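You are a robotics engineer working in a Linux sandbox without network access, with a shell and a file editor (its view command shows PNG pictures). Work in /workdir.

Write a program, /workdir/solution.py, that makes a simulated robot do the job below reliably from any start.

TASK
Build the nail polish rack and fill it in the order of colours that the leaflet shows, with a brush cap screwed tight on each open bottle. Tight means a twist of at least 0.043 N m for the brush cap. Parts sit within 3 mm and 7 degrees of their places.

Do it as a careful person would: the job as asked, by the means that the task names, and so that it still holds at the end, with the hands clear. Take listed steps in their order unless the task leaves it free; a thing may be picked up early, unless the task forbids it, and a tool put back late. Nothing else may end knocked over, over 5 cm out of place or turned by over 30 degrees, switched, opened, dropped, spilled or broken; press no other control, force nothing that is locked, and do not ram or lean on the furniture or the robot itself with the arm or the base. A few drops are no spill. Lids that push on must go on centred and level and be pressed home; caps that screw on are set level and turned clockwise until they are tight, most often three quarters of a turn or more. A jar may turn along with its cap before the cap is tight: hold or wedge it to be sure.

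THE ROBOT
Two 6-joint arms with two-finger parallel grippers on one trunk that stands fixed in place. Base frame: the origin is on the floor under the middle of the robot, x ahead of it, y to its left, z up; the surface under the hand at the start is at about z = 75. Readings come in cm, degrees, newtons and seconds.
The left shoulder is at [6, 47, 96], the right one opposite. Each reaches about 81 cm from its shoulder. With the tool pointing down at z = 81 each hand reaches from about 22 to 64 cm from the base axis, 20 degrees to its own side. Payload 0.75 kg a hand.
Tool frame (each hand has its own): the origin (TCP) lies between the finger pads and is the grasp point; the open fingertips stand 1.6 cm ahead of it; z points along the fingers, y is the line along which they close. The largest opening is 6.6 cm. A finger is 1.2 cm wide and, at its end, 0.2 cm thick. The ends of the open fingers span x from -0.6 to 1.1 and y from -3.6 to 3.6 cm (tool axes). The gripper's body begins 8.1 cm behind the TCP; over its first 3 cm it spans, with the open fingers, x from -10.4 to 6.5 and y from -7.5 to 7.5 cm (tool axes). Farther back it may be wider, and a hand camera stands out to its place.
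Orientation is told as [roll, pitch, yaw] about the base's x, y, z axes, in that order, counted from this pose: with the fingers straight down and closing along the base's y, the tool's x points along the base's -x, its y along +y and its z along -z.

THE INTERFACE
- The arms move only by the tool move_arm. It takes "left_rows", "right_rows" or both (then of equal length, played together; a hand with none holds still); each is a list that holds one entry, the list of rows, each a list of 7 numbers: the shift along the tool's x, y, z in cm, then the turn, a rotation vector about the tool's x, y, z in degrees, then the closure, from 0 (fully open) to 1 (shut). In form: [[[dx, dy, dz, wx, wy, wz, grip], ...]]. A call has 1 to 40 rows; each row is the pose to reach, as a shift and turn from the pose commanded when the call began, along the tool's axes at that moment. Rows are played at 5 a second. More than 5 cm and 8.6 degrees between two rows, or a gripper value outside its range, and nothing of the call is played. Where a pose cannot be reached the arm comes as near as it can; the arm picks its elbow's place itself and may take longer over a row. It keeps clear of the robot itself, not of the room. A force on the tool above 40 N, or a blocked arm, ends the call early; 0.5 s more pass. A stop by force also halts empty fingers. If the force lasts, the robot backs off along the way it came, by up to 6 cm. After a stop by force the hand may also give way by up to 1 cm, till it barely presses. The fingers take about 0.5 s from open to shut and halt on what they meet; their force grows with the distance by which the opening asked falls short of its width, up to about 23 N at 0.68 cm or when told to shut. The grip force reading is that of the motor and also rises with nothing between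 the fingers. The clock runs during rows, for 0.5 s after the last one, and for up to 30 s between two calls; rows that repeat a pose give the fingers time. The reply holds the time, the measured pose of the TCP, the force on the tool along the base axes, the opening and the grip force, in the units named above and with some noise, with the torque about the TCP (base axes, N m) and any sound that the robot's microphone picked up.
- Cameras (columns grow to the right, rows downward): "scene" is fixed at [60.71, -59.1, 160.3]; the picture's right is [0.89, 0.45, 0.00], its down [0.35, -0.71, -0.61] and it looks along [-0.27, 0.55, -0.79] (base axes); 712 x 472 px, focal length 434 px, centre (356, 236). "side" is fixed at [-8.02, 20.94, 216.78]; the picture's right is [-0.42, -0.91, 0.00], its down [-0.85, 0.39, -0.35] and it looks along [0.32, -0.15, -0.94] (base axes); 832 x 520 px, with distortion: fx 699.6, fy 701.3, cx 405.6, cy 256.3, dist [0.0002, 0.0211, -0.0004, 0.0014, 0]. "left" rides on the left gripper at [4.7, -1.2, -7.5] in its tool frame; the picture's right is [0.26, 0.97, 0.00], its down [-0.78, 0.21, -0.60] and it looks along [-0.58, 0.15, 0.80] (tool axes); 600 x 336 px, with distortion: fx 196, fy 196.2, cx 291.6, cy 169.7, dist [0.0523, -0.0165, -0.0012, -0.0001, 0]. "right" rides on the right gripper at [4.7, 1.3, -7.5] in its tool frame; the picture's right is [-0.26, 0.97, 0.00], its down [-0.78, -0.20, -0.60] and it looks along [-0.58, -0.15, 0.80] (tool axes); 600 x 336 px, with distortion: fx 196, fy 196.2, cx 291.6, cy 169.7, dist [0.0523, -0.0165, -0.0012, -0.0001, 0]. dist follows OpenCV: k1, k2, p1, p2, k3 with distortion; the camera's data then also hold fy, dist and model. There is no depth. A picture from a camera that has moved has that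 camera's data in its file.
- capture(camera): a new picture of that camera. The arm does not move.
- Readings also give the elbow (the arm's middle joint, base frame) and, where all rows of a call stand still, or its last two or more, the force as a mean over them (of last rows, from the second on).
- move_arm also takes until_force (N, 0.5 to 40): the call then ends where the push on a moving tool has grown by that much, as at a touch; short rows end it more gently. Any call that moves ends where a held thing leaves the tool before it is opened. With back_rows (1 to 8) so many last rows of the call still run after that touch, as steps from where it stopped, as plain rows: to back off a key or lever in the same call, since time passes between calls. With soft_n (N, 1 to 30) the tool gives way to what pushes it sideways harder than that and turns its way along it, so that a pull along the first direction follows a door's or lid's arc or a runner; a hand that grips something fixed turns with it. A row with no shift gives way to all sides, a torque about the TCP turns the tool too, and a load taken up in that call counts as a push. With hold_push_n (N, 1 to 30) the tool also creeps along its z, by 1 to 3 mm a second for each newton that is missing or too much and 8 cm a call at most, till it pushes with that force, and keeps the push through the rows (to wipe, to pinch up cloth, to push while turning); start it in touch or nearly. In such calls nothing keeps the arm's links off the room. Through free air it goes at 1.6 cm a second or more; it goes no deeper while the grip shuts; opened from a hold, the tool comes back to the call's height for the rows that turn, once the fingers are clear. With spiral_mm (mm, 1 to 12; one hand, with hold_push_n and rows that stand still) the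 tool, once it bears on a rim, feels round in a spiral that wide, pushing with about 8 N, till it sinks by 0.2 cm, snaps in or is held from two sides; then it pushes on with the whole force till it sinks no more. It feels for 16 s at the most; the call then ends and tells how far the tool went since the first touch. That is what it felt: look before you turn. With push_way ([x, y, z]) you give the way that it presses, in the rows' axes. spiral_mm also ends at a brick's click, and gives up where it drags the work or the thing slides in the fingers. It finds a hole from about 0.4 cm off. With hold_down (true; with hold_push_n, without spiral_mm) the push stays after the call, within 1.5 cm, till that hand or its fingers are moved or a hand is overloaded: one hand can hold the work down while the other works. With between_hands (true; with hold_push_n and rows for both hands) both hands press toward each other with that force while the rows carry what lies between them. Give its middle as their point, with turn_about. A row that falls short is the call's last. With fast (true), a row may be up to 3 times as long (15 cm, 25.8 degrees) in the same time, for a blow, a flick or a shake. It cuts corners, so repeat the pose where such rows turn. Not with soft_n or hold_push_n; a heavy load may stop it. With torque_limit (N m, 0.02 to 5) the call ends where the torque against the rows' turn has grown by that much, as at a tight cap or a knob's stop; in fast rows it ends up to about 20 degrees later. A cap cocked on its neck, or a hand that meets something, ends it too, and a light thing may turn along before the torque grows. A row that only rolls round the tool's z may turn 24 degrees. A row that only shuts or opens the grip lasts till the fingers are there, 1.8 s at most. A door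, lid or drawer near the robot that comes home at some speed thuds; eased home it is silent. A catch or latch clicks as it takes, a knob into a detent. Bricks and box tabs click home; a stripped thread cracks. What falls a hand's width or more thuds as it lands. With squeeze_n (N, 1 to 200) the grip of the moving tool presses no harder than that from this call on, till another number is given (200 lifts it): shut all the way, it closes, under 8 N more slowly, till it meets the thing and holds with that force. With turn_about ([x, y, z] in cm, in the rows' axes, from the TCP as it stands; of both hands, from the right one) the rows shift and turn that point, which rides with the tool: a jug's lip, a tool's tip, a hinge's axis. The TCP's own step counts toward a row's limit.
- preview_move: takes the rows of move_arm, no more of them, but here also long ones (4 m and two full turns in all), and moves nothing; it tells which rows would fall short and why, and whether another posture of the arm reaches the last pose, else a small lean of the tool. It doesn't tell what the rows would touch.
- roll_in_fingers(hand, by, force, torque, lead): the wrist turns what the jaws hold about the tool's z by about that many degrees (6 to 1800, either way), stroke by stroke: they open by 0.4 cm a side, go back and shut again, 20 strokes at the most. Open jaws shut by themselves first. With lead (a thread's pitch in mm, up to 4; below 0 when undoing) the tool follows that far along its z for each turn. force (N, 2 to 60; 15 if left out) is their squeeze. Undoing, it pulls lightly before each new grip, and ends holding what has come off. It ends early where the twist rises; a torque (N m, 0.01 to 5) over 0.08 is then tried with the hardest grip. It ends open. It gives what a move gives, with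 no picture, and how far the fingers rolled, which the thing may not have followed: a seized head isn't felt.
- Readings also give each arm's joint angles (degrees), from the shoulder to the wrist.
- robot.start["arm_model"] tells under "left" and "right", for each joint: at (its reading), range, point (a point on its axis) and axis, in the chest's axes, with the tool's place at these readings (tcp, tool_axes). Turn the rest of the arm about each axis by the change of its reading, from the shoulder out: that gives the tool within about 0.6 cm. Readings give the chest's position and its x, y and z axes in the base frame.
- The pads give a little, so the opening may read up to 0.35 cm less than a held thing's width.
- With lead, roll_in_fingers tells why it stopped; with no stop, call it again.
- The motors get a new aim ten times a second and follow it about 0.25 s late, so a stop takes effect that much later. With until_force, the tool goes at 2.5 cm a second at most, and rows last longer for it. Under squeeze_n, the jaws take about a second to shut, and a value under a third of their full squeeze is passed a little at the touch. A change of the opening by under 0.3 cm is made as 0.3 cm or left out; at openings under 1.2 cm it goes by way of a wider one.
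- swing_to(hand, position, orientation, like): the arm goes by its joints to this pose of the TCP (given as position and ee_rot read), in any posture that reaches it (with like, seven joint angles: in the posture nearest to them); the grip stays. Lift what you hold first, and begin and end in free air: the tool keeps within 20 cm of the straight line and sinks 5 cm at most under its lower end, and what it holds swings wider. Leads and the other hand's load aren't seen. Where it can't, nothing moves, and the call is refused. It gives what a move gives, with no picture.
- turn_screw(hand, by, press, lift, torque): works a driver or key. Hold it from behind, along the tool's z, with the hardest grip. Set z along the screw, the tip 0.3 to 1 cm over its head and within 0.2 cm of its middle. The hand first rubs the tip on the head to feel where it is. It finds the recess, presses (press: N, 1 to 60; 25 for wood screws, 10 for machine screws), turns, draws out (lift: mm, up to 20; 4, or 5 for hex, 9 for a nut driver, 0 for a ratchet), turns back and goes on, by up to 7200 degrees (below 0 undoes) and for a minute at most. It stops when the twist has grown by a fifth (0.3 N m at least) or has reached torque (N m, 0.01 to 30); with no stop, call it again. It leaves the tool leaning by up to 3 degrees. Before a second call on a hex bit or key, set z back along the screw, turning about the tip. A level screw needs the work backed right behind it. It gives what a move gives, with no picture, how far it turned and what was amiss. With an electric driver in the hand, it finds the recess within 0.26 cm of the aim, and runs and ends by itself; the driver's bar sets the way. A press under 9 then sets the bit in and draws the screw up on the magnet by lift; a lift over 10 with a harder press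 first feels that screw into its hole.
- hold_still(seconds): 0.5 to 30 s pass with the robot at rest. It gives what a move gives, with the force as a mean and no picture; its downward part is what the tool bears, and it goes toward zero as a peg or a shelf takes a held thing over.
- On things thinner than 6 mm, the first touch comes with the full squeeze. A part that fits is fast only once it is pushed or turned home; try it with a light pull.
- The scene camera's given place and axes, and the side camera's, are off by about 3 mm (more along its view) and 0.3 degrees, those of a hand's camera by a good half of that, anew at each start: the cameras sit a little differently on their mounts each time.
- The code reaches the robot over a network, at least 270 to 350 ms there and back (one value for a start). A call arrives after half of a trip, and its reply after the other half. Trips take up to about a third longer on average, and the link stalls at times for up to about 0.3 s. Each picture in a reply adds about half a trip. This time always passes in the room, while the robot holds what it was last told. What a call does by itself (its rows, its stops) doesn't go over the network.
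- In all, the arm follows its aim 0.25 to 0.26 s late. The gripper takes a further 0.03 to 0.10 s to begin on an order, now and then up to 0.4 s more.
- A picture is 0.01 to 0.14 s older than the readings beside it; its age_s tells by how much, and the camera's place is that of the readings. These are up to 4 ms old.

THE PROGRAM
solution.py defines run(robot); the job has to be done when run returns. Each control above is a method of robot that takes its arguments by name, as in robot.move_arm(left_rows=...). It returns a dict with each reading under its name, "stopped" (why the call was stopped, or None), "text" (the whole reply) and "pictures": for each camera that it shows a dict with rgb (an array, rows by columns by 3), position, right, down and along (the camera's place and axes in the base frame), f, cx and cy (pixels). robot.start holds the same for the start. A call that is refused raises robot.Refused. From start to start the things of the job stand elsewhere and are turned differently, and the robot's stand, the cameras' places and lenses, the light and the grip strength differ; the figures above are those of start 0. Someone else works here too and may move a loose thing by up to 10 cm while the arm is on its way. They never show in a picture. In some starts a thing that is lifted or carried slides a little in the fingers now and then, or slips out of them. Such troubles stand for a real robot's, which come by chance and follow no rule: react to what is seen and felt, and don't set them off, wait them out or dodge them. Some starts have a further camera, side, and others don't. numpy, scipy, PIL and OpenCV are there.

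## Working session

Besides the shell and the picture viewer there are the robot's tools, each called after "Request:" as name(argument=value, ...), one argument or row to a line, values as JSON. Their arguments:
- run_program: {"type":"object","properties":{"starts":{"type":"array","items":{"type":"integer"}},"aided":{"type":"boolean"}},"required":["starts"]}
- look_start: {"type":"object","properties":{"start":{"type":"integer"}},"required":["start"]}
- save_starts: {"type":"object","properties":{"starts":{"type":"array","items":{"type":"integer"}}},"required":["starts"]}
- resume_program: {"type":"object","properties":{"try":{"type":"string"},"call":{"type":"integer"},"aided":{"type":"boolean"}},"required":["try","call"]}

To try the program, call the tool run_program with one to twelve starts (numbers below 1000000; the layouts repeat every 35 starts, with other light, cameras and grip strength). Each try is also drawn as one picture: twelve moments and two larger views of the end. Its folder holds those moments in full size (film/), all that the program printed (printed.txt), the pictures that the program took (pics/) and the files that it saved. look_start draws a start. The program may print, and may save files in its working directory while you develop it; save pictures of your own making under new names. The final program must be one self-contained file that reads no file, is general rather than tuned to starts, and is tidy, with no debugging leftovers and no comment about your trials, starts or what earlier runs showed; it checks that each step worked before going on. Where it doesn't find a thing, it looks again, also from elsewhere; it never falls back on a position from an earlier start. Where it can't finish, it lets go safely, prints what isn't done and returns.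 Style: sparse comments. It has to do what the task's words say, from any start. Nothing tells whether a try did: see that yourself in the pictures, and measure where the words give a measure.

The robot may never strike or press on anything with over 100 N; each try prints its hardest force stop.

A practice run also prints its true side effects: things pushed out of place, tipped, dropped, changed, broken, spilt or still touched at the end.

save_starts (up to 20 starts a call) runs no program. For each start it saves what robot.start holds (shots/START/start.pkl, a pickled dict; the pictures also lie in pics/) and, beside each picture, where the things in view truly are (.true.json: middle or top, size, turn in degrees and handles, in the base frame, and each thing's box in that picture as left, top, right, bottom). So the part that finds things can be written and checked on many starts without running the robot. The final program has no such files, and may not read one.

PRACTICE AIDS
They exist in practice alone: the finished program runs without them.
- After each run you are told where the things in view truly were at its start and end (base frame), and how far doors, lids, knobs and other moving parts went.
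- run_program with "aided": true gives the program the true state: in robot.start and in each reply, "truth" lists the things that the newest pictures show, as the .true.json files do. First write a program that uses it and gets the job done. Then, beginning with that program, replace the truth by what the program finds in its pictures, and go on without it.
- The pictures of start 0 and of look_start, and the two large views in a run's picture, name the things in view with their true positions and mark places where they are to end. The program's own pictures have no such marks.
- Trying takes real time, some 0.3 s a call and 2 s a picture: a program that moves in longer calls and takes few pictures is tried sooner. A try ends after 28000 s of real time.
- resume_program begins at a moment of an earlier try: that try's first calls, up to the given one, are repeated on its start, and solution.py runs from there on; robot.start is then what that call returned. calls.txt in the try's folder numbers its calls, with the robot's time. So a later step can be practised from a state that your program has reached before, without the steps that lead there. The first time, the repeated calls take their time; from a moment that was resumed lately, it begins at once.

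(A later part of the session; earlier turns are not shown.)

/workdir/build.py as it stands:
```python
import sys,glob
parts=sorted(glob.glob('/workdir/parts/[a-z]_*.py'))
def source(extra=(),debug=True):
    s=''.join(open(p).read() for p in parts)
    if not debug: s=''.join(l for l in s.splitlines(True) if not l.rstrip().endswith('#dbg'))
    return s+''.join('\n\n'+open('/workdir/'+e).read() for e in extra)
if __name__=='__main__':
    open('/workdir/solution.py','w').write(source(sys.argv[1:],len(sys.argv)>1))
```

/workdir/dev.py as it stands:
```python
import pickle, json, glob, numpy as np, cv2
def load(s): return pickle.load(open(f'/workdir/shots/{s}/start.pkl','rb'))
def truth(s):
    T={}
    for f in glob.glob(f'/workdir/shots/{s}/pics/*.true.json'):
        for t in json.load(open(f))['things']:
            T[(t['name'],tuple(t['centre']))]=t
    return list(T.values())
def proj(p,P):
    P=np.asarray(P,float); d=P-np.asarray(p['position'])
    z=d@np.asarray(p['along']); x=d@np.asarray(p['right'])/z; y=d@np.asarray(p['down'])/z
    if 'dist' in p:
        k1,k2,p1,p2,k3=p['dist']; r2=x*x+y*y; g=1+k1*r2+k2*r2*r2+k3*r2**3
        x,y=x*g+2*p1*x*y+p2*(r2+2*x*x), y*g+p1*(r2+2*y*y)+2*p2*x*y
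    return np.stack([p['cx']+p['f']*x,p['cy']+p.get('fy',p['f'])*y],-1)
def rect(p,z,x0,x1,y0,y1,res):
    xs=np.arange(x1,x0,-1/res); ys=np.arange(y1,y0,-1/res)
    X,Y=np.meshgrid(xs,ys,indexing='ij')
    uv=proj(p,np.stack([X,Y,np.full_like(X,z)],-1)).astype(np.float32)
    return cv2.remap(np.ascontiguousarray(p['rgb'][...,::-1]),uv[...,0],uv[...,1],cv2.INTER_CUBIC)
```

```bash
cd /workdir; cat parts/h_space.py parts/i_plan.py
```

```text
# ---------------------------------------------------------------- the table and what else stands on it

def find_table_edge(world, views):
    grid = patch(world.middle, (-30, -15), (-45, 45), 0.25, TABLE)[:, ::6]
    total, weight = 0, 1e-3
    for view in views:
        at, far, shown = view.spots(grid)
        good = shown * (view.T[0, 3] > grid[..., 0] - 3) / far ** 2
        total, weight = total + (good * PALETTE[view.tones[at], TONE['table']]).sum(1), weight + good.sum(1)
    share = total / weight
    return grid[np.argmin(np.cumsum(share - share[-12:].mean() / 2)), 0, 0]


def find_dryer(world, views):
    """The one big white thing beside the bottles' tray."""
    grid = patch(world.middle, (-20, 36), (-72, -30), 1.0, TABLE + 5)
    total, weight = 0, 1e-3
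    for view in views:
        at, far, shown = view.spots(grid)
        total, weight = total + shown * PALETTE[view.tones[at], TONE['white']] / far ** 2, weight + shown / far ** 2
    score = cv2.blur(np.float32(total / weight), (21, 19), borderType=cv2.BORDER_CONSTANT)
    near = grid[np.unravel_index(score.argmax(), score.shape)]
    if score.max() > 0.4:
        guesses, spread = [flat(near[0], near[1] + y, TABLE, 0) for y in (0, -2)], (1.2, 1.5, 0.02, 0.03, 0.03, 3)
        world.settle(world.add('dryer', DRYER, guesses[0], spread), guesses, spread, views, 0.2)


def read_leaflet(leaflet, views):
    """The pocket (row, column) of each colour in the leaflet's view from above, in the order of filling."""
    pockets = list(itertools.product((1, 0, -1), (-1, 0, 1)))
    middles = np.array([MAP_MIDDLE + MAP_PITCH * (column, row, 0) for row, column in pockets])
    square = np.array([0.42 * heading(a) / np.abs(heading(a)).max() for a in range(0, 360, 15)])
    shifts = patch((0, 0), both(0.4), both(0.4), 0.05, 0).reshape(-1, 1, 3)
    total, weight = 0, 0
    for view in views:
        _, far, shown = view.spots(apply(leaflet.T, middles))
        facing = (view.T[:3, 3] - apply(leaflet.T, MAP_MIDDLE)) @ leaflet.T[:3, 2]
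        if shown.all() and facing > 0.5 * far[4] and far[4] < 45:
            caps = view.sample(view.image, view.project(apply(leaflet.T, middles + shifts)))
            points = middles[:, None] + square + shifts[caps.sum((1, 2)).argmin()]
            seen = np.median(view.sample(view.image, view.project(apply(leaflet.T, points))), 1)
            total, weight = total + seen / view.arm.white / far[4] ** 4, weight + 1 / far[4] ** 4
    if not weight:
        return None

    def relative(colours):
        light = np.log(colours + 0.08)
        light -= light.mean(0)
        hue = light - light.mean(1, keepdims=True)
        return np.c_[hue / hue.std(), 0.6 * light.mean(1) / light.mean(1).std()]

    wanted = relative(np.array([np.multiply(TINTS[name][:3], TINTS[name][4]) for name in PAINTS]))
    misfit = np.linalg.norm(relative(total / weight)[:, None] - wanted, axis=2)
    chosen = linear_sum_assignment(misfit ** 2)[1]
    log('leaflet', misfit[range(9), chosen], [PAINTS[k] for k in chosen])  #dbg
    return {PAINTS[k]: pocket for k, pocket in zip(chosen, pockets)} if misfit[range(9), chosen].mean() < 0.9 else None


# ---------------------------------------------------------------- choosing grasps

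MOST_TILT = 62


class Grasps:
    """Ways to pinch a thing: tool poses in its frame, with widths and costs. A rough grasp does not lie flat on it."""

    def __init__(self, shape, found, rough=False):
        self.T, self.width, self.cost, self.round = (np.array([f[k] for f in found]) for k in range(4))
        self.own, self.checked, self.rough = Solids([(pose(), shape.solids)]), {}, rough

    def fits(self, k):
        if k not in self.checked:
            self.checked[k] = self.own.distance(apply(self.T[k], gripper_skin(self.width[k] + 0.7)), 0.3).min() > 0.1
        return self.checked[k]


def leaning(closing, tilt):
    """Turn of a tool that closes along a level heading and leans about it."""
    pointing = turn(heading(closing) * tilt) @ -UP
    return frame(pointing, cross(heading(closing), pointing))


def pinches(shape, *families):
    return Grasps(shape, [(pose(leaning(closing, tilt), point) @ shift(-PAD_X, 0, depth - TIP), width, cost, len(closings) > 4)
                          for point, depth, width, closings, leans, cost in families for closing in closings for tilt in leans])


def rough_grasps(world, thing):
    """Any way to get the fingers round a thing that lies where no clean grasp is to be had."""
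    T, found = resting(world, thing), []
    skin = apply(T, np.vstack([skin_of(s, 0.25) for s in thing.shape.solids]))
    middle, axis = apply(T, thing.shape.solids[0, :3]), T[:3, thing.shape.solids[0, 3:6].argmax()]
    above, length = middle[2] - skin[:, 2].min(), thing.shape.solids[0, 3:6].max()
    across = np.arctan2(axis[1], axis[0]) / RAD + 90
    alongs = (0, -0.6, 0.6) + (-1.6, -2.1) * (thing.kind == 'cap')
    for along, skew, tilt, roll in itertools.product(alongs, ALL_ROUND, tilts(60, 12), (0, -12, 12, -24, 24)):
        R, point = leaning(across + skew, tilt) @ rx(roll), middle + along * length * axis
        points = (skin - point) @ R
        sides = points[np.abs(points[:, 0]) < 0.9, 1]
        width = np.ptp(sides)
        depth = min(0.9, (above - 0.15 - 0.5 * abs(R[2, 0]) - (width / 2 + 0.6) * abs(R[2, 1])) / max(-R[2, 2], 0.1))
        if width < OPEN - 0.7 and depth > 0.1:
            tool = pose(R, point) @ shift(-PAD_X, (sides.min() + sides.max()) / 2, depth - TIP)
            askew = abs(wrap(skew, 180))
            found.append((inv(T) @ tool, width, 2 * np.sin(2 * askew * RAD) ** 2 + askew / 90 + abs(along) + 0.9 - depth, False))
    return Grasps(thing.shape, found, rough=True)


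def tilts(most, step=7.5):
    return np.arange(-most, most + (most < 180), step)


BODY_GRASPS = [((0, 0, z), 0.7, 2 * BODY_HALF, SQUARE, tilts(180), cost) for z, cost in ((2.1, 0), (2.55, 0.1), (3.0, 0.4))]
GRASPS = {
    SIDE: pinches(SIDE, *[((0, y, z), 0.9, 0.6, (0, 180), tilts(60), cost)
                          for y, z, cost in ((0.6, -1.0, 0), (2.2, -0.8, 0.2), (-1, -1.2, 0.4), (4, 0.6, 0.6))]),
    TIER: pinches(TIER, *[((x, 0, 0.3), 0.65, 4.2, (90, 270), tilts(60), 0.3 * abs(x)) for x in (0, -1.5, 1.5, -3, 3, -4.8, 4.8)]),
    BOTTLE[False]: pinches(BOTTLE[False], *BODY_GRASPS, ((0, 0, 4.4), 0.35, 2 * NECK_RADIUS, ALL_ROUND, tilts(180, 15), 2.5)),
    BOTTLE[True]: pinches(BOTTLE[True], *BODY_GRASPS, *[((0, 0, 5.3), depth, 1.7, ALL_ROUND, tilts(180, 15), cost)
                                                        for depth, cost in ((0.8, 0.8), (0.35, 1.3))]),
    CAP: pinches(CAP, *[((0, 0, z), depth, 1.7, ALL_ROUND, tilts(180), cost) for z, depth, cost in
                        ((1.8, 0.9, 0), (1.8, 0.6, 0.15), (1.8, 0.3, 0.6), (2.8, 0.45, 1.2), (0.7, 0.45, 1.5))])}
SKIN_MARGIN = np.minimum(0.08 + 0.05 * (TIP - gripper_skin(0)[:, 2]), 0.8)


def way_out(T):
    """Upward, but between the fingers."""
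    return unit(UP - T[2, 1] * T[:3, 1])


def backed(T, height):
    return shift(height * way_out(T)) @ T


def clearance(solids, T, opening):
    """The room that the hand has at T and on its way there."""
    skin = apply(T, gripper_skin(opening))
    room = (solids.distance(skin, 1.4) - SKIN_MARGIN).min()
    for height in (0.9, 2.0, 4.0):
        if room > -0.3:
            room = min(room, (solids.distance(skin + height * way_out(T), 1.4) - SKIN_MARGIN).min())
    return room


class Station:
    """A pose of a thing, with what it costs to take it there, or to let it go at a goal."""

    def __init__(self, grasps, solids, T=None, goal=None):
        T, weight = (goal.T, 1.0 if goal.mouths else 0.5) if goal else (T, 0.5)
        self.T, self.solids, self.taking, self.goal = T, solids, goal is None, goal
        self.grasps, self.costs, self.rooms = grasps, {}, {}
        self.tools = T @ self.grasps.T
        tilt = np.arccos(np.clip(-self.tools[:, 2, 2], -1, 1)) / RAD
        self.least = np.where(tilt < MOST_TILT, weight * (tilt / 40) ** 2 + (self.tools[:, 2, 1] / 0.35) ** 2, np.inf)

    def opening(self, k):
        """The best opening for a grasp and the room that it leaves."""
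        if k not in self.rooms:
            best = (-np.inf, 0)
            for extra in (1.8, 1.2, 0.8) if self.taking else (1.2, 0.7):
                opening = min(self.grasps.width[k] + extra, OPEN)
                inside = extra / 2 - (0.25 if self.taking else 0)
                if inside > best[0]:
                    best = max(best, (min(clearance(self.solids, self.tools[k], opening), inside), opening))
            self.rooms[k] = best
        return self.rooms[k]

    def cost(self, arm, k):
        if (arm, k) not in self.costs:
            self.costs[arm, k] = self.least[k] + self.strain(arm, k)
        return self.costs[arm, k]

    def strain(self, arm, k):
        q = arm.solve(self.tools[k])
        reach = joint_room(q)
        if reach < -2 * self.grasps.rough or joint_room(arm.solve(backed(self.tools[k], 5))) < -3 or not self.grasps.fits(k):
            return np.inf
        room = self.opening(k)[0]
        if room < -0.15 or self.solids.distance(forearm_skin(arm, q)).min() < 1.5:
            return np.inf
        return max(0, 1 - reach / 14) ** 2 * 1.5 + max(0, 1 - room / 0.4) ** 2 * 1.5


class Leg:
    """One carry: which hand takes a thing how, and where it sets it down."""

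    def __init__(self, cost=np.inf, arm=None, k=None, start=None, end=None):
        self.cost = self.total = cost
        self.arm, self.k, self.start, self.end = arm, k, start, end


def best_leg(world, start, ends, bound=np.inf, shunned=()):
    least = np.array([start.least + end.least + start.grasps.cost for end in ends])
    best = Leg(bound)
    for index in np.argsort(least, None):
        e, k = divmod(int(index), least.shape[1])
        if least[e, k] >= best.cost:
            break
        for arm in world.arms.values():
            cost = start.grasps.cost[k] + start.cost(arm, k)
            cost += sum(1.5 for hand, T in shunned if hand is arm and gap(T, start.tools[k])[1] < 25)
            if cost + ends[e].least[k] < best.cost:
                cost += ends[e].cost(arm, k)
                if cost < best.cost:
                    best = Leg(cost, arm, k, start, ends[e])
    return best


# ---------------------------------------------------------------- places

SIDE_HEIGHT, ROW_Y = BASE_TOP - SIDE_FOOT, np.mean(SLOT_Y)
CAP_REST, EXTRA_LEG = 0.68, 2.5


class Place:
    """Where a thing is to go. Its point lead meets a rim at each of the heights in mouths."""

    def __init__(self, holder, local, lead=(0, 0, 0), mouths=(), sway=0.0, twirl=0.0, slack=0.3, final=True):
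        self.holder, self.local, self.lead, self.mouths = holder, local, np.array(lead, float), mouths
        self.sway, self.twirl, self.slack, self.final = sway, twirl, slack, final

    @property
    def T(self):
        return self.local if self.holder is None else self.holder.T @ self.local

    def offset(self, thing, point=None):
        point = self.lead if point is None else point
        return apply(thing.T, point) - apply(self.T, point)

    def rise(self, thing):
        """How far any part of the thing stands above where it belongs."""
        ends = thing.shape.skin * (0, 0, 1) if thing.kind == 'cap' else thing.shape.skin
        return self.offset(thing, ends)[:, 2].max()

    def holds(self, thing):
        ends = np.array([self.lead, thing.shape.solids[0, :3]]) if thing.kind == 'cap' else thing.shape.skin
        return np.linalg.norm(self.offset(thing, ends)[:, :2], axis=1).max() < 0.9 and -1.2 < self.rise(thing) < self.slack + 0.2


def tier_pose(row):
    return shift(0, ROW_Y + row * ROW_PITCH, SIDE_HEIGHT + SIDE_STEP + row * ROW_RISE + 0.8)


def pocket_pose(row, column):
    return tier_pose(row) @ shift(column * POCKET_PITCH, 0, 0.8 - POCKET_DEPTH)


def side_place(holder, local, final=True):
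    return Place(holder, local, (0, 0, -4.4), [1.0], 0.12, 3, final=final)


def side_places(base, x):
    return [side_place(base, shift(x, ROW_Y, SIDE_HEIGHT))]


def side_stands(world, side):
    """The ways in which a side can stand in a free holder of its tray, or in a free slot of the base."""
    stands = [(world.all('tray')[0], flat(x, y, 4.5, yaw)) for x, y in HOLDERS for yaw in (-90, 90)]
    stands += [(world.all('base')[0], flat(x, ROW_Y, SIDE_HEIGHT, yaw)) for x in both(SLOT_X) for yaw in (0, 180)]
    others = [t for t in world.all('side') if t is not side]
    return [(holder, local) for holder, local in stands if all(norm(t.at - apply(holder.T, local[:3, 3])) > 4 for t in others)]


def tier_places(base, row):
    return [Place(base, tier_pose(row) @ pose(rz(a)), (0, 0, -0.8), [TAB_HEIGHT], 0.15, 6) for a in (0, 180)]


def bottle_places(tier, row, column):
    pocket = inv(tier.place.local) @ pocket_pose(row, column)
    return [Place(tier, pocket @ pose(rz(a)), mouths=[POCKET_DEPTH], twirl=20) for a in SQUARE]


def cap_places(bottle):
    mouths = np.array([NECK_TOP - BRUSH_TIP, NECK_TOP]) - CAP_SEAT - CAP_REST
    return [Place(bottle, flat(0, 0, CAP_SEAT + CAP_REST, a), (0, 0, BRUSH_TIP), list(mouths), slack=0.65) for a in ALL_ROUND]


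def levelled(R):
    """The nearest orientation with one axis upright."""
    k = np.abs(R[2]).argmax()
    axis = R[:, k] * np.sign(R[2, k])
    return turn(unit(cross(axis, UP)) * angle(axis, UP)) @ R


def rest_places(world, thing, count=7):
    """Groups of like places at which a thing can be set down on the way, in the open."""
    if thing.kind == 'side':
        return [[side_place(holder, local, False)] for holder, local in side_stands(world, thing)]
    middle = thing.shape.solids[0, :3]
    skin = thing.shape.skin - middle
    others = Solids([(t.T, t.shape.solids[t.kind == 'tray':]) for t in world.things if t is not thing]
                    + world.kept_free + [(pose(), ROOM[1:])])
    spots = patch(world.middle, (-14, 12), (-42, 42), 1.0, TABLE + 1).reshape(-1, 3)
    level = np.ptp(ground(world, spots[:, None] + 2.4 * np.array([heading(a) for a in ALL_ROUND])), axis=1) == 0
    worth = others.distance(spots, np.linalg.norm(skin, axis=1).max() + 4)
    worth = np.where((worth > 2.8) & level, worth, -np.inf) - 0.04 * np.linalg.norm(spots - world.all('base')[0].at, axis=1)
    upright = [[rz(a + b) for b in SQUARE] for a in (0, 30, 60)] * (thing.kind == 'bottle')
    lying = [[rz(a) @ levelled(thing.T[:3, :3])] for a in range(0, 360, 45)]
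    if thing.kind != 'tier' and abs(thing.T[2, 2]) > 0.7:
        lying = [] if upright else [[rz(a) @ ry(90) @ rz(b) for b in ALL_ROUND] for a in range(0, 360, 90)]
    groups = []
    for _ in range(count):
        if worth.max() > -np.inf:
            spot = spots[worth.argmax()]
            far = np.linalg.norm(spots - spot, axis=1)
            worth -= np.where(far < 4, np.inf, np.maximum(0, 1 - far / 14) * 6)
            for group in upright + lying:
                hull = skin @ group[0].T + spot
                lift = UP * (ground(world, hull) - hull[:, 2]).max()
                if np.ptp(ground(world, hull)) == 0 and hull[:, 0].min() > world.edge + 2 and others.distance(hull + lift).min() > 0.9:
                    groups.append([Place(None, pose(R, spot + lift) @ shift(-middle), middle, slack=0.8, final=False) for R in group])
    return groups


def resting(world, thing):
    """The pose of a thing, lifted out of the ground."""
    hull = apply(thing.T, thing.shape.skin)
    return shift(0, 0, max(0, (ground(world, hull) - hull[:, 2]).max()) * (thing.kind in ('bottle', 'cap'))) @ thing.T


def plan(world, thing, places=(), shunned=(), directly=False, ignoring=()):
    """The first leg of the cheapest way to one of the places; with no places, to a free spot."""
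    solids, grasps = world.obstacles(without=[thing, *ignoring]), GRASPS[thing.shape]
    start, ends = Station(grasps, solids, resting(world, thing)), [Station(grasps, solids, goal=place) for place in places]
    best = best_leg(world, start, ends, shunned=shunned) if ends else Leg()
    if directly or best.cost < EXTRA_LEG + 1.5:
        return best
    for group in rest_places(world, thing):
        first = best_leg(world, start, [Station(grasps, solids, goal=place) for place in group], best.total - EXTRA_LEG, shunned)
        if first.arm:
            left = best.total - EXTRA_LEG - first.cost
            second = best_leg(world, Station(grasps, solids, group[0].T), ends, min(left, 15)).cost if ends else 0
            first.total = first.cost + EXTRA_LEG + second + (abs(group[0].T[2, 2]) < 0.7) * (thing.kind == 'bottle')
            if first.total < best.total:
                best = first
    return best


def ends_for_held(world, arm, places):
    """What it costs to let go at these places, with the thing as it now lies in the fingers."""
    grasps = Grasps(arm.held.shape, [(inv(arm.held.local), arm.width + 0.1, 0, False)])
    grasps.checked[0], solids = True, world.obstacles(without=[arm.held])
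    ends = [Station(grasps, solids, goal=place) for place in places]
    return [Leg(end.cost(arm, 0), arm, 0, None, end) for end in ends]


def plan_fetch(world, thing, shunned=()):
    """A leg that brings a thing into the open with a rough grasp, the same side up."""
    solids, grasps = world.obstacles(without=[thing]), rough_grasps(world, thing)
    up = levelled(thing.T[:3, :3])[2]
    ends = [Station(grasps, solids, goal=place) for place, *_ in rest_places(world, thing) if place.T[2, :3] @ up > 0.99]
    return best_leg(world, Station(grasps, solids, resting(world, thing)), ends, shunned=shunned) if ends else Leg()
```

```bash
cd /workdir; cat parts/j_handle.py parts/k_survey.py
```

```text
# ---------------------------------------------------------------- taking things and putting them down

PECKS = 0.15 * np.array([(0, 0), (0, 0), (1, 0), (-1, 0), (0, 1), (0, -1)])


def confirm(world, thing, views, spread):
    """Look for a thing where it should be, then around there. Answers as World.track does."""
    found = world.track(thing, views)
    if found is False:
        before = world.known.P.copy()
        thing.doubt(spread)
        found = bool(world.track(thing, views, 0.08))
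        if not found:
            world.known.P[:] = before
    return found


def check_on(world, thing, arms, spread=(0.6, 0.6, 0.2, 3, 3, 12)):
    """New pictures that have to show a thing, unless it is out of sight."""
    views = world.look(*arms, but=thing)
    if confirm(world, thing, views, spread) is False:
        raise Lost(thing)
    return views


def descend(world, arm, thing, grasp, width, opening):
    """Go down by sight till the thing is between the fingers. Gives the tool's miss in its own axes."""
    def tool(height):
        return backed(thing.T @ grasp, height)

    world.park(arm.other)
    arm.open_to(opening)
    world.go(arm, tool(5.5))
    was = thing.T
    for height, step in ((2.0, 0.8), (0, 0.5)):
        thing.doubt((0.05, 0.05, 0.02, 0.3, 0.3, 1))
        check_on(world, thing, [arm])
        if max(np.divide(gap(was @ grasp, thing.T @ grasp), (1.0, 12))) > 1:
            raise Lost(thing, 'has moved')
        if height and norm(arm.miss(tool(5.5))) > 0.5:
            arm.line(tool(5.0))
        if not height and opening - width < 1:
            arm.line(tool(1.2))
            arm.trim(tool(1.2), 0.07)
        arm.line(tool(height), step)
    arm.trim(tool(0), 0.14, tries=3)
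    log('at grasp', arm.miss(tool(0)), state(arm))  #dbg
    return untwist(inv(arm.T) @ thing.T @ grasp)


def pinch(world, arm, thing, grasp, width, opening):
    miss = descend(world, arm, thing, grasp, width, opening)
    if norm(miss[:3]) > 0.6 or not arm.shut_on(width):
        log('missed', miss, width, arm.width)  #dbg
        arm.release(opening)
        arm.line(backed(arm.T, 5))
        thing.doubt((0.2, 0.2, 0.03, 0.1, 0.1, 2))
        raise Lost(thing, 'is not between the fingers')
    return miss


def take(world, thing, leg):
    arm, grasps, k = leg.arm, leg.start.grasps, leg.k
    miss = pinch(world, arm, thing, grasps.T[k], grasps.width[k], leg.start.opening(k)[1])
    thing.put(twist(miss * (1, 0, 1, 0, 1, 0)) @ inv(grasps.T[k]), (0.12, 0.03, 0.12, 1.2, 2.5, 4 if grasps.round[k] else 1.2), arm)
    arm.held, thing.place = thing, None
    arm.line(shift(0, 0, 1.6) @ arm.T, 0.5)
    arm.line(backed(arm.T, 2.5))
    check_hold(world, arm, world.look(arm))
    log('in hand', untwist(thing.local @ grasps.T[k]), thing.spread_from(arm, (0, 0, 0)), arm.width)  #dbg


def fetch(world, thing, leg):
    """Move a thing into the open with a light, rough grasp. How it comes to lie there has to be seen."""
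    arm, grasps, k = leg.arm, leg.start.grasps, leg.k
    opening = leg.start.opening(k)[1]
    descend(world, arm, thing, grasps.T[k], grasps.width[k], opening)
    arm.shut_on(grasps.width[k], 10)
    log('rough', grasps.width[k], arm.width)  #dbg
    thing.hand_over(arm)
    arm.held, arm.held_width = thing, 0.6 * (arm.width > 0.6)
    tool = leg.end.goal.T @ inv(thing.local)
    arm.line(backed(arm.T, 4), 0.5)
    world.go(arm, backed(tool, 3), 0.6)
    arm.line(shift(0, 0, 0.1) @ tool, 0.4)
    let_go(arm, None, min(max(opening, arm.width + 2), OPEN))
    if not seek(world, thing, 6):
        raise Lost(thing)


def check_hold(world, arm, views):
    """See how the hand holds its thing now."""
    arm.held.doubt((0.03, 0.005, 0.03, 0.1, 0.6, 0.1))
    return confirm(world, arm.held, views, (0.4, 0.02, 0.4, 1, 10, 1))


def let_go(arm, holder, opening):
    thing, arm.held = arm.held, None
    thing.hand_over(holder)
    arm.release(opening)
    arm.line(backed(arm.T, 5), 0.6)
    thing.doubt((0.1, 0.1, 0.1, 1.5, 1.5, 1))


class Setter:
    """A hand that sets its thing into a place by sight and by touch, watched by the other hand where it is tight."""

    def __init__(self, world, leg):
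        self.world, self.leg, self.place = world, leg, leg.end.goal
        self.arm, self.thing, self.eyes = leg.arm, leg.arm.held, [leg.arm]
        self.top, self.lead = max(self.place.mouths, default=0), self.place.lead

    def tool(self, height, aside=(0, 0)):
        return shift(aside[0], aside[1], height) @ self.place.T @ inv(self.thing.local)

    def offset(self):
        return self.place.offset(self.thing, self.lead)

    def call_other(self):
        called = self.world.turn_to(self.arm.other, self.thing, [eye.view for eye in self.eyes])
        self.eyes = [self.arm, self.arm.other] if called else [self.arm]
        return called

    def observe(self, needed=True):
        """Look at the thing and its place; where the thing does not show, look from elsewhere."""
        world, holder = self.world, self.place.holder
        for last in (False, False, True):
            if self.thing.kind == 'side' and holder.kind == 'base':
                views = check_on(world, holder, self.eyes, (0.6, 0.6, 0, 0, 0, 4))
            else:
                views = world.look(*self.eyes)
            if holder and holder.kind == 'bottle':
                world.track(holder, views)
            if check_hold(world, self.arm, views) or not (needed and self.place.mouths):
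                return
            if last or not self.call_other():
                break
        raise Failed(f'the {self.thing} cannot be made out in the fingers')

    def check_room(self):
        """A thing that has slid in the fingers calls for another pose of the hand."""
        if max(np.divide(gap(inv(self.thing.local), self.leg.end.grasps.T[self.leg.k]), (0.5, 8))) > 1:
            self.leg = ends_for_held(self.world, self.arm, [self.place])[0]
            log('slid', self.leg.cost)  #dbg
            if self.leg.cost == np.inf:
                raise Failed(f'the {self.thing} has slid in the fingers')

    def press(self, to, aside, force, sway=0.0):
        before = self.offset()[2]
        self.arm.press(self.tool(to, aside), apply(self.thing.T, self.lead), force, sway, sway * self.place.twirl)
        log('press', to, force, sway, self.offset(), state(self.arm))  #dbg
        return before - self.offset()[2]

    def enter(self, mouth, aside):
        """Lead the thing past one rim. True if it went in."""
        inside, self.lead = mouth - min(0.4, mouth / 2), self.place.lead + (self.top - mouth) * UP
        self.arm.line(self.tool(mouth + 0.3, aside), 0.4)
        if mouth < self.top:
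            self.observe(False)
            log('brush', self.place.offset(self.thing), self.offset())  #dbg
            if norm(self.place.offset(self.thing)[:2]) > 0.6:
                return False
        self.arm.trim(self.tool(mouth + 0.3, aside), 0.08, apply(self.thing.local, self.lead), weights=(1, 1, 0.3))
        log('near', self.offset())  #dbg
        self.press(mouth - 0.5, aside, 0, self.place.sway)
        for force in (1.5, 2.5):
            if self.offset()[2] > inside:
                self.press(self.offset()[2] - 0.2, aside, force, 0.2)
        return self.offset()[2] < inside

    def sink(self):
        tight = bool(self.place.mouths)
        force = 1.0 * tight
        while self.offset()[2] > 0.05 and force < (6 if tight else 3):
            sway = 0.15 * (tight and force > 1 and self.offset()[2] > 0.2)
            if self.press(max(self.offset()[2] - 0.4, -0.15), self.offset(), force, sway) < 0.1:
                force += 2
        self.arm.line(self.arm.T, free=False)

    def is_in(self):
        if self.place.mouths:
            return self.place.rise(self.thing) < self.place.slack and self.place.holds(self.thing)
        return self.offset()[2] < self.place.slack

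    def run(self):
        world, arm, thing, place = self.world, self.arm, self.thing, self.place
        self.check_room()
        world.go(arm, self.tool(self.top + 3))
        self.observe(False)
        for attempt, aside in enumerate(PECKS[:4 if thing.kind == 'bottle' else None] @ place.T[:2, :2].T):
            self.check_room()
            arm.line(self.tool(self.top + 0.9), 0.5)
            if place.mouths and (len(self.eyes) == 1 and (thing.kind != 'bottle' or attempt) or attempt == 2):
                self.call_other()
            self.observe()
            log('hover', place.offset(thing), thing.spread_from(place.holder or arm, place.lead))  #dbg
            if all(self.enter(mouth, aside) for mouth in place.mouths):
                self.sink()
            thing.doubt((0.05, 0.01, 0.05, 0.5, 2, 0.5))
            self.observe()
            log('sunk', place.offset(thing), gap(thing.T, place.T)[1], place.rise(thing))  #dbg
            if self.is_in():
                return self.finish()
            arm.line(self.tool(self.top + 0.5, self.offset()), 0.3)
        arm.line(self.tool(self.top + 3))
        raise Lost(place.holder, f'does not take the {thing}') if place.final else Failed(f'the {thing} does not come to rest')

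    def finish(self):
        thing, place = self.thing, self.place
        let_go(self.arm, place.holder, self.leg.end.opening(self.leg.k)[1])
        thing.place = place if place.final else None
        check_on(self.world, thing, self.eyes, (0.6, 0.6, 0.3, 5, 5, 12))
        if place.final and not place.holds(thing):
            raise Lost(thing, 'does not sit right')


# ---------------------------------------------------------------- the first look round

ON_TABLE, LEAFLET_SPREAD = (1, 1, 0.02, 0.03, 0.03, 2), (1, 1, 0.3, 0.5, 1, 1.5)
HEAP = np.array([4, -27, 0])
# Beyond the workplace stand other people's things.
CLUTTER = np.array([solid((36, 90), both(120), (0, 22)), solid((-25, 36), (60, 120), (0, 12)), solid((-25, 36), (-120, -66), (0, 10))])


def find_tray(world, tray, side, views):
    plan = Plan((44, 0), 62, TRAY_TOP, 0.5)
    slopes = plan.slopes(views, 0.6) * (plan.points[..., 1:2] * side > -2)
    return world.settle(tray, [T for _, T in scan(plan, slopes, TRAY_PATTERN, range(-8, 9, 2), 2)], ON_TABLE, views, 0.4)


def find_base(world, base, views, near, reach):
    plan = Plan(near, reach + 14, TABLE + 2 * BASE_TOP, 0.25)
    found = scan(plan, plan.slopes(views, 0.3), BASE_PATTERN, range(0, 360, 4), 2)
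    reverse = shift(0, 2 * ROW_Y, 0) @ pose(rz(180))
    guesses = [shift(0, 0, -BASE_TOP) @ T @ way for _, T in found for way in (pose(), reverse)]
    if any(thing.holder is base for thing in world.things):
        guesses += [shift(x, y, 0) @ base.T for x, y in itertools.product((-1.5, 0, 1.5), repeat=2)]
    return world.settle(base, guesses, (0.6, 0.6, 0.02, 0.03, 0.03, 3), views)


def find_tier(world, tier, views, near, reach):
    plan = Plan(near, reach + 10, TRAY_TOP + 1.4, 0.2)
    others = Solids([(t.T, t.shape.solids) for t in world.all('tier')])
    if all(side.place for side in world.all('side')):
        seats = [world.all('base')[0].T @ tier_pose(row) for row in (-1, 0, 1)]
        if world.settle(tier, [T for T in seats if others.distance(T[None, :3, 3])[0] > 0], (0.4, 0.4, 0.6, 5, 4, 2), views):
            return True
    for _, T in scan(plan, plan.slopes(views, 0.25), TIER_PATTERN, range(0, 180, 3), 9):
        T[2, 3] = ground(world, apply(T, [(-5, 0, 0), (5, 0, 0)])).mean() + 0.8
        if others.distance(apply(T, [(-6, 0, 0), (0, 0, 0), (6, 0, 0)])).min() > 0.8:
            if world.settle(tier, [T], (0.3, 0.3, 0.3, 4, 4, 2), views):
                return True
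    return False


def find_side(world, side, views):
    guesses = [holder.T @ local for holder, local in side_stands(world, side)]
    return world.settle(side, guesses, (0.4, 0.15, 0.1, 1, 1, 1), views, 0.35)


def find(world, thing, views, near, reach):
    """Search the pictures for a thing within some reach of a point."""
    if thing.kind == 'base':
        return find_base(world, thing, views, near, reach)
    thing.put(NOWHERE, ROUGHLY)
    if thing.kind == 'tier':
        found = find_tier(world, thing, views, near, reach)
    elif thing.kind == 'side':
        found = find_side(world, thing, views)
    else:
        found = find_small(world, thing, views, near, reach)
    if not found:
        thing.put(NOWHERE, ROUGHLY)
    log('find', str(thing), found, thing.at, angle(thing.T[:3, 2], UP))  #dbg
    return found


def seek(world, thing, reach=11):
    """Look for a thing round where it was last seen, then farther off and with the other hand. True if it was found."""
    if thing.kind != 'base':
        thing.vanish()
    near = thing.last_seen if thing.missing else thing.at
    world.unseen.append((shift(near[0], near[1], TABLE), np.array([solid(both(40), both(40), (0, 9))])))
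    try:
        arms, views = world.nearest_first(near), []
        for arm, farther, count in ((arms[0], 0, 4), (arms[0], 10, 6), (arms[1], 10, 5), (arms[0], 25, 10), (arms[1], 25, 8)):
            points = patch(near, both(reach + farther), both(reach + farther), 3).reshape(-1, 3)
            world.park(arm.other)
            views += cover(world, arm, points[points[:, 0] > world.edge], count)
            if find(world, thing, views, near, reach + farther):
                return True
    finally:
        world.unseen.pop()
    return False


def find_again(world, thing):
    """Take a better look at where a thing was; if it is not there, search for it."""
    if not thing.missing:
        arm, was, views = world.nearest_first(thing.at)[0], thing.T, []
        world.open_up(arm)
        world.park(arm.other)
        for _ in range(2):
            if world.turn_to(arm, thing, views):
                views += world.look(arm, but=thing)
        if views and confirm(world, thing, views, (0.6, 0.6, 0.4, 6, 6, 12)):
            if gap(was, thing.T)[0] < 0.4:
                thing.least_support = max(thing.least_support - 0.08, 0.3)
            if thing.place and not thing.place.holds(thing):
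                thing.place = None
            return
        if thing.kind != 'base' and any(other.holder is thing for other in world.things):
            return
    thing.place = None
    seek(world, thing)


def glance(world, arm, q):
    world.go(arm, q)
    view = arm.look()
    for kind in ('base', 'tray', 'tier', 'side'):
        for mark in world.all(kind):
            world.track(mark, [view], max(0.6 - mark.least_support, 0))
    return view


def towards(arm, point):
    return unit((SHOULDER[arm.name] - point) * (1, 1, 0))


def learn_arm(world, arm, mark):
    """Look at one thing with the wrist turned in several ways."""
    views = []
    for distance, roll in ((32, 0), (32, 70), (30, 140), (28, -130), (28, -60)):
        solids = world.obstacles(arm)
        for share, lean in itertools.product((1, 0.75), (0.5, 0.8, 0.2, 1.2)):
            q = world.viewpoint(arm, solids, mark.at, distance, UP + lean * towards(arm, mark.at), roll * share)
            if q is not None:
                views.append(glance(world, arm, q))
                if len(views) < 4:
                    world.find_fingers(arm, views[-1])
                break
    return views


def cover(world, arm, points, count, distance=25):
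    """Pictures that between them show each of the points from several sides."""
    world.open_up(arm)
    points = points.reshape(-1, 3)
    solids, view = world.obstacles(arm), copy.copy(arm.look())
    view.arm, options = None, []
    for target, lean, roll in itertools.product(points[::len(points) // 30 + 1], (0, 0.5), range(0, 360, 45)):
        q = world.viewpoint(arm, solids, target, distance, UP + lean * towards(arm, target), roll)
        if q is not None:
            view.given = arm.pose_of(q) @ arm.eye
            seen, ray = apply(inv(view.given), points), unit(points - view.given[:3, 3])
            far = np.linalg.norm(seen, axis=1)
            good = view.shows(view.pixels(seen)) * (seen[:, 2] > 0.55 * far) * (distance / far) ** 2 * -ray[:, 2]
            options.append((q, good[:, None, None] * (np.eye(3) - ray[:, None] * ray[:, :, None])))
    known, chosen, views = np.tile(0.1 * np.eye(3), (len(points), 1, 1)), [], []
    for _ in range(min(count, len(options))):
        k = np.argmin([np.linalg.inv(known + more).trace(axis1=1, axis2=2).sum() for _, more in options])
        q, more = options.pop(k)
        known += more
        chosen.append(q)
    while chosen:
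        with contextlib.suppress(Failed):
            views.append(glance(world, arm, chosen.pop(np.argmin([np.abs(q - arm.q).max() for q in chosen]))))
    return views


def face_leaflet(world, arm, leaflet, asides):
    target, front = apply(leaflet.T, MAP_MIDDLE), leaflet.T[:3, 2]
    solids, views = world.obstacles(arm), []
    for aside in asides:
        for distance, rise, roll in itertools.product((17, 20, 24, 28), (0.3, 0.8, 1.5), (0, 180, 45, -45, 90, -90, 135, -135)):
            q = world.viewpoint(arm, solids, target, distance, front + rise * UP + aside * EY, roll, 2)
            if q is not None:
                views.append(glance(world, arm, q))
                break
    return views


def find_workplace(world):
    """Find the trays and the base from afar; if need be, with the arms swung aside and their cameras too."""
    left, right = (world.add('tray', TRAY[name], NOWHERE, ON_TABLE) for name in ('left', 'right'))
    base = world.add('base', BASE, NOWHERE, ON_TABLE)
    for swing in (0, 35, -35):
        for arm in world.arms.values():
            arm.sweep([world.raised(arm, arm.q, 6), PARKED[arm.name] + np.sign(SHOULDER[arm.name][1]) * swing * np.eye(6)[0]])
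        views = world.fixed_views() + [arm.look() for arm in world.arms.values() if swing]
        if find_tray(world, left, 1, views) and find_tray(world, right, -1, views):
            world.middle = (left.at + right.at) / 2
            if find_base(world, base, views, world.middle, 12):
                return base
    raise Failed('the base and the trays are not in sight')


def find_order(world, leaflet, views):
    left, right = world.arms.values()
    for arm, asides in ((right, (0.3, -0.3)), (right, (0, 0.6)), (left, (0, 0.3, 0.6))):
        views += face_leaflet(world, arm, leaflet, asides)
        world.settle(leaflet, [leaflet.T], LEAFLET_SPREAD, views, 0.3)
        order = read_leaflet(leaflet, views)
        if order:
            return order
    raise Failed('the leaflet cannot be read')


def survey(world):
    """Find everything, and learn from it where the hands truly are. Gives each colour's pocket."""
    left, right = world.arms.values()
    base, trays = find_workplace(world), world.all('tray')
    middle = world.middle
    world.unseen = [(shift(middle), np.array([solid((-25, 50), both(75), (0, 10))]))]
    leaflet = world.add('leaflet', LEAFLET, flat(middle[0] + 18.4, middle[1], TABLE + 0.4, -90) @ pose(rx(60)), LEAFLET_SPREAD)
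    parts = [world.expect(kind, shape, trays[0].at) for kind, shape in [('tier', TIER)] * 3 + [('side', SIDE)] * 2]

    views = learn_arm(world, left, base) + cover(world, left, patch(trays[0].at, (-18, 24), (-14, 16), 3), 5)
    for part in parts:
        find(world, part, views[-5:] if part.kind == 'tier' else views, trays[0].at, 20)
    learn_white(world, left, views)
    world.park(left)

    others, views = views, learn_arm(world, right, base)
    world.settle(leaflet, [leaflet.T], LEAFLET_SPREAD, others + views, 0.3)
    views += cover(world, right, patch(middle, (-21, 29), (-54, -2), 3), 12)
    learn_white(world, right, views)
    order = find_order(world, leaflet, views)
    world.edge = find_table_edge(world, others + views)
    find_dryer(world, views)
    heap = middle + HEAP
    bottles = [world.expect('bottle', BOTTLE[True], heap, colour) for colour in PAINTS]
    for bottle in bottles:
        find(world, bottle, views, heap, 32)
    for thing in parts + bottles:
        if thing.missing:
            seek(world, thing, 20)
    for cap in [world.expect('cap', CAP, heap) for bottle in bottles if bottle.shape is BOTTLE[False] and not bottle.missing]:
        if not find(world, cap, views, heap, 32):
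            seek(world, cap, 20)
    world.unseen = [(shift(middle), CLUTTER)]
    world.park(right)
    world.views = others, views  #dbg
    return order
```

```bash
cd /workdir; cat lg; cat src/harness.py; cat src/dev.py; cat v/sh.py; cat lib.py | head -120; ls runs | tail -20
```

```text
#!/bin/bash
# lg RUN [grep pattern]
f=$(ls -d /workdir/runs/$1*| head -1)/log.txt
grep -E "${2:-.}" $f | sed -E 's/miss None //; s/ e \[[^]]*\]//; s/np.float64\(([-0-9.]{1,5})[0-9]*\)/\1/g; s/  */ /g; s/\[ /[/g; s/([ [-])0\./\1./g' | cut -c1-${3:-150}
import pickle, os, io, time, traceback
np.set_printoptions(precision=2, suppress=True, linewidth=200)
LOGF = None
def log(*a):
    global LOGF
    if LOGF is None: LOGF = open('log.txt', 'w')
    print(*[('%.2f' % x if isinstance(x, float) else x) for x in a], file=LOGF, flush=True)
def registry():
    r = {k: v for k, v in globals().items() if isinstance(v, (type, Shape)) and getattr(v, '__module__', __name__) == Shape.__module__}
    for k, d in globals().items():
        if isinstance(d, dict) and not k.startswith('_'):
            r.update({f'{k}[{j}]': v for j, v in d.items() if isinstance(v, Shape)})
    return r
class Counted:
    def __init__(s, robot, n=0): s.r = robot; s.n = n; s.start = robot.start; s.Refused = robot.Refused; s.truth = robot.start.get('truth'); s.time = 0; s.last = None
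    def __getattr__(s, k):
        f = getattr(s.r, k)
        def call(**a):
            s.n += 1; r = f(**a); s.last = r if 'left_ft_force' in r else s.last; s.time = r.get('time', s.time)
            if r.get('truth'): s.truth = r['truth']
            if r.get('stopped'): log('   #%d stopped:' % s.n, r['stopped'])
            for l in r['text'].split('\n'):
                if l and not l.startswith(('time','left_','right_','left joints','right joints','chest','truth','stops so','stopped')) and k!='capture': log('   #%d' % s.n, l[:400])
            return r
        return call
def dump(obj, path):
    reg = {id(v): k for k, v in registry().items()}
    class P(pickle.Pickler):
        def persistent_id(s, o):
            if isinstance(o, (Counted,)): return 'robot'
            return reg.get(id(o))
    with open(path, 'wb') as f: P(f).dump(obj)
def undump(path, robot):
    reg = dict(registry(), robot=robot)
    class U(pickle.Unpickler):
        def persistent_load(s, k): return reg[k]
    return U(open(path, 'rb')).load()
JOB = None
def checkpoint(name):
    R = JOB.world.robot
    for a in JOB.world.arms.values():
        if a.view: a.view.cache = {}
    for v in sum(getattr(JOB.world, 'views', None) or [], []): v.cache = {}
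    dump(JOB, 'ck_%04d.pkl' % R.n); log('== ck', R.n, name, 't=%.0f' % R.time, 'cpu=%.0f' % time.process_time()); JOB.world.views = None
def resumed(robot):
    if robot.start.get('time', 1) == 0: return None
    d, n = open('/workdir/resume.txt').read().split()
    return undump('/workdir/runs/%s/ck_%04d.pkl' % (d, int(n)), Counted(robot, int(n)))
def state(a):
    r = a.robot.last; h = a.name
    return 'F %s w %.2f' % (np.round(r.get(h + '_mean force', r[h + '_ft_force']), 0), a.width)
NAMES = {'tier': 'pocket tier', 'side': 'stepped side', 'base': 'polish rack base', 'bottle': 'polish bottle', 'cap': 'brush cap'}
def true_of(W, t):
    T = W.robot.truth
    if not T: return ''
    B = [x for x in T if x['name'] == NAMES['base']]; L = [x for x in T if x['name'] == NAMES[t.kind]]
    if not B or not L: return 'unseen'
    fix = flat(*B[0]['centre'], B[0]['yaw']) @ inv(W.all('base')[0].T)
    c = (0, 0, {'bottle': 3.55 if t.shape is BOTTLE[True] else 2.4, 'cap': .5}.get(t.kind, 0))
    goal = t.T if t.place is None else t.place.T if t.kind != 'bottle' else W.all('base')[0].T @ t.holder.place.local @ t.place.local
    c = apply(fix @ goal, c); u = min(L, key=lambda x: norm(x['centre'] - c))
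    return 'TRUE %s tilt %.1f' % (u['centre'] - c, u['tilt']) if norm(u['centre'] - c) < 3 else 'unseen'
def snap(W, t, match, found):
    if found and (match.support > t.least_support + 0.12 or t.kind in ('tray', 'base')): return
    if not found and t.kind in ('tray', 'base', 'side', 'tier') and match.total < 60 and not isinstance(t.holder, Arm): return
    os.makedirs('snap', exist_ok=True); ims = []
    for s, e in zip(match.sights, match.error.reshape(-1, 6)):
        a, b = s.lay(np.zeros(6))[0], s.lay(e)[0]; lo, hi = b.min(0) - 25, b.max(0) + 25; c = (lo + hi) / 2; k = 320 / max(hi - lo)
        M = np.array([[k, 0, 160 - k * c[0]], [0, k, 160 - k * c[1]]])
        im = cv2.warpAffine(np.uint8(255 * (s.view.rgb[..., ::-1] / 255.) ** .7), M, (320, 320), flags=cv2.INTER_CUBIC)
        for P, col in ((a, (255, 80, 0)), (b, (0, 255, 0) if found else (0, 0, 255))):
            for u in P @ M[:, :2].T + M[:, 2]: cv2.circle(im, (int(u[0] * 16), int(u[1] * 16)), 12, col, -1, cv2.LINE_AA, 4)
        cv2.putText(im, '%d %s n%d s%.2f x%.0f' % (W.robot.n, t, match.total, match.support, match.surprise), (3, 14), 0, .45, (0, 255, 255), 1); ims.append(im)
    cv2.imwrite('snap/%04d_%s_%d_%d.jpg' % (W.robot.n, t.kind, found, match.support * 100), np.hstack(ims[:3]))
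def run(robot):
    global JOB, survey
    JOB = job = resumed(robot) or Job(Counted(robot))
    if job.order: survey = lambda w: job.order
    try:
        job.do(); job.lay_down(); print('DONE', job.undone()); log('DONE', job.undone(), job.world.robot.time)
    except Exception as e:
        log(traceback.format_exc()); print('FAIL', e); checkpoint('failed')
# ./py v/sh.py RUN from to [cols scale [x0 x1 y0 y1]]
from lib import *
S=shots_of(sys.argv[1]); a,b=int(sys.argv[2]),int(sys.argv[3]); cols=int(sys.argv[4]) if len(sys.argv)>4 else 3; k=float(sys.argv[5]) if len(sys.argv)>5 else .8
box=[int(x) for x in sys.argv[6:10]]
ims=[]
for n in sorted(S):
    if a<=n<=b:
        im=cv2.imread(S[n]); im=im[box[2]:box[3],box[0]:box[1]] if box else im
        im=np.uint8(255*(im/255.)**.7); im=cv2.resize(im,None,fx=k,fy=k,interpolation=cv2.INTER_AREA if k<1 else cv2.INTER_CUBIC); cv2.putText(im,'%d %s'%(n,os.path.basename(S[n]).split('_')[1][0]),(3,14),0,.5,(0,255,255),1); ims.append(im)
sheet(ims,cols); print(len(ims))
import build,pickle,sys,glob,json,os,time
exec(compile(build.source(),'/workdir/v/lib_src.py','exec')); open('/workdir/v/lib_src.py','w').write(build.source())
from mont import mont
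from dev import load,truth
np.set_printoptions(precision=2,suppress=True,linewidth=190)
def log(*a): pass
def snap(*a): pass
class Stub:
    def __init__(s,start): s.start=start
def dot(im,uv,col,k=1,r=.6):
    for u in uv:
        if np.abs(u).max()<3000: cv2.circle(im,(int(((u[0]+.5)*k-.5)*16),int(((u[1]+.5)*k-.5)*16)),int(r*16),col,-1,cv2.LINE_AA,4)
def big(v,k=1,g=.75):
    im=np.clip(255*(v.rgb[...,::-1]/255.)**g,0,255).astype(np.uint8)
    return cv2.resize(im,None,fx=k,fy=k,interpolation=cv2.INTER_CUBIC) if k!=1 else im
def views(path):
    x,P,st,L=pickle.load(open(path,'rb')); out=[]
    for tag,h,p,T,j in L:
        v=View(p); v.given=T; v.tag=tag; v.h=h; out.append(v)
    return st,out
def ortho(v,T,xr,yr,res,g=.7):
    """picture of the plane z=0 of frame T; x right, y up"""
    X,Y=np.meshgrid(np.arange(xr[0],xr[1],1/res),np.arange(yr[1],yr[0],-1/res)); uv=v.project(apply(T,np.dstack([X,Y,0*X]))).astype(np.float32)
    return cv2.remap(big(v,1,g),uv,None,cv2.INTER_CUBIC)
def grid(im,xr,yr,res,step=1):
    for x in np.arange(np.ceil(xr[0]),xr[1],step):
        cv2.putText(im,'%d'%x,(int((x-xr[0])*res)-4,im.shape[0]-3),0,.35,(0,255,255),1)
        for y in np.arange(np.ceil(yr[0]),yr[1],step): cv2.circle(im,(int(round((x-xr[0])*res)),int(round((yr[1]-y)*res))),1,(0,0,255),-1)
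    for y in np.arange(np.ceil(yr[0]),yr[1],step): cv2.putText(im,'%d'%y,(1,int((yr[1]-y)*res)+4),0,.35,(0,255,255),1)
    return im
import io,traceback
_log=log
exec(open('/workdir/src/harness.py').read()); log=_log
def rundir(r): return sorted(glob.glob('/workdir/runs/%s*'%r))[0]
def ck(r,n):
    return undump('%s/ck_%04d.pkl'%(rundir(r),n),None)
def picture(r,name):
    f='%s/pics/%s'%(rundir(r),name); p=json.load(open(f+'.json')); p=p.get('camera',p) if isinstance(p.get('camera'),dict) else p
    p['rgb']=cv2.imread(f+'.png')[...,::-1]; return p
def pic(W,r,name,width=None):
    p=picture(r,name); h=name.split('_')[1]
    if h not in W.arms: return View(p)
    a=W.arms[h]; a.joints=inverse(shift(-SHOULDER[h])@View(p).given@inv(a.eye))
    if width is not None: a.width=width
    return View(p,a)
def crop(v,at,half,k,marks=(),g=.6):
    uv=v.project(np.array([at]))[0]; im=big(v,k,g)
    for pts,col in marks: dot(im,pts,col,k,1)
    x,y=(np.clip(uv,0,(v.width,v.height))*k).astype(int); h=half; im=cv2.copyMakeBorder(im,h,h,h,h,0)
    return im[y:y+2*h,x:x+2*h]
def outline(v,shape,T,blockers=None):
    s=Sight(v,shape.edges,inv(v.T)@T,blockers or Scenery([(T,shape.solids)],[(NOWHERE,shape.solids)]))
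    return s.lay(np.zeros(6))[0] if s.count else np.zeros((0,2))
def sheet(ims,cols,path='/workdir/v/a.png'):
    h=max(i.shape[0] for i in ims); w=max(i.shape[1] for i in ims)
    ims=[cv2.copyMakeBorder(i,0,h-i.shape[0],0,w-i.shape[1],0) for i in ims]; ims+=[0*ims[0]]*(-len(ims)%cols)
    cv2.imwrite(path,np.vstack([np.hstack(ims[k:k+cols]) for k in range(0,len(ims),cols)]))
def world(r):
    f=sorted(glob.glob(rundir(r)+'/ck_*'))[-1]; W=undump(f,None); return W
def surveyed(run='038'):
    for d in sorted(glob.glob('/workdir/runs/%s_*'%run),key=lambda d:int(d.split('start')[1])):
        W=undump(sorted(glob.glob(d+'/ck_*'))[-1],None); W.number=int(d.split('start')[1]); yield W
def shots_of(r):
    """call number -> picture path"""
    d=rundir(r); caps=[int(l.split()[0]) for l in open(d+'/calls.txt') if 'capture' in l]
    pics=sorted((int(os.path.basename(f).split('_')[0]),f) for f in glob.glob(d+'/pics/*.png')); pics=[f for k,f in pics if k>0]
    return dict(zip(caps[::-1],pics[::-1]))
039_start20
039_start21
039_start3
039_start5
039_start8
039_start9
040_start15
040_start19
041_start13
041_start23
041_start24
041_start25
041_start27
041_start28
041_start29
041_start30
041_start31
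041_start32
041_start33
041_start34
```

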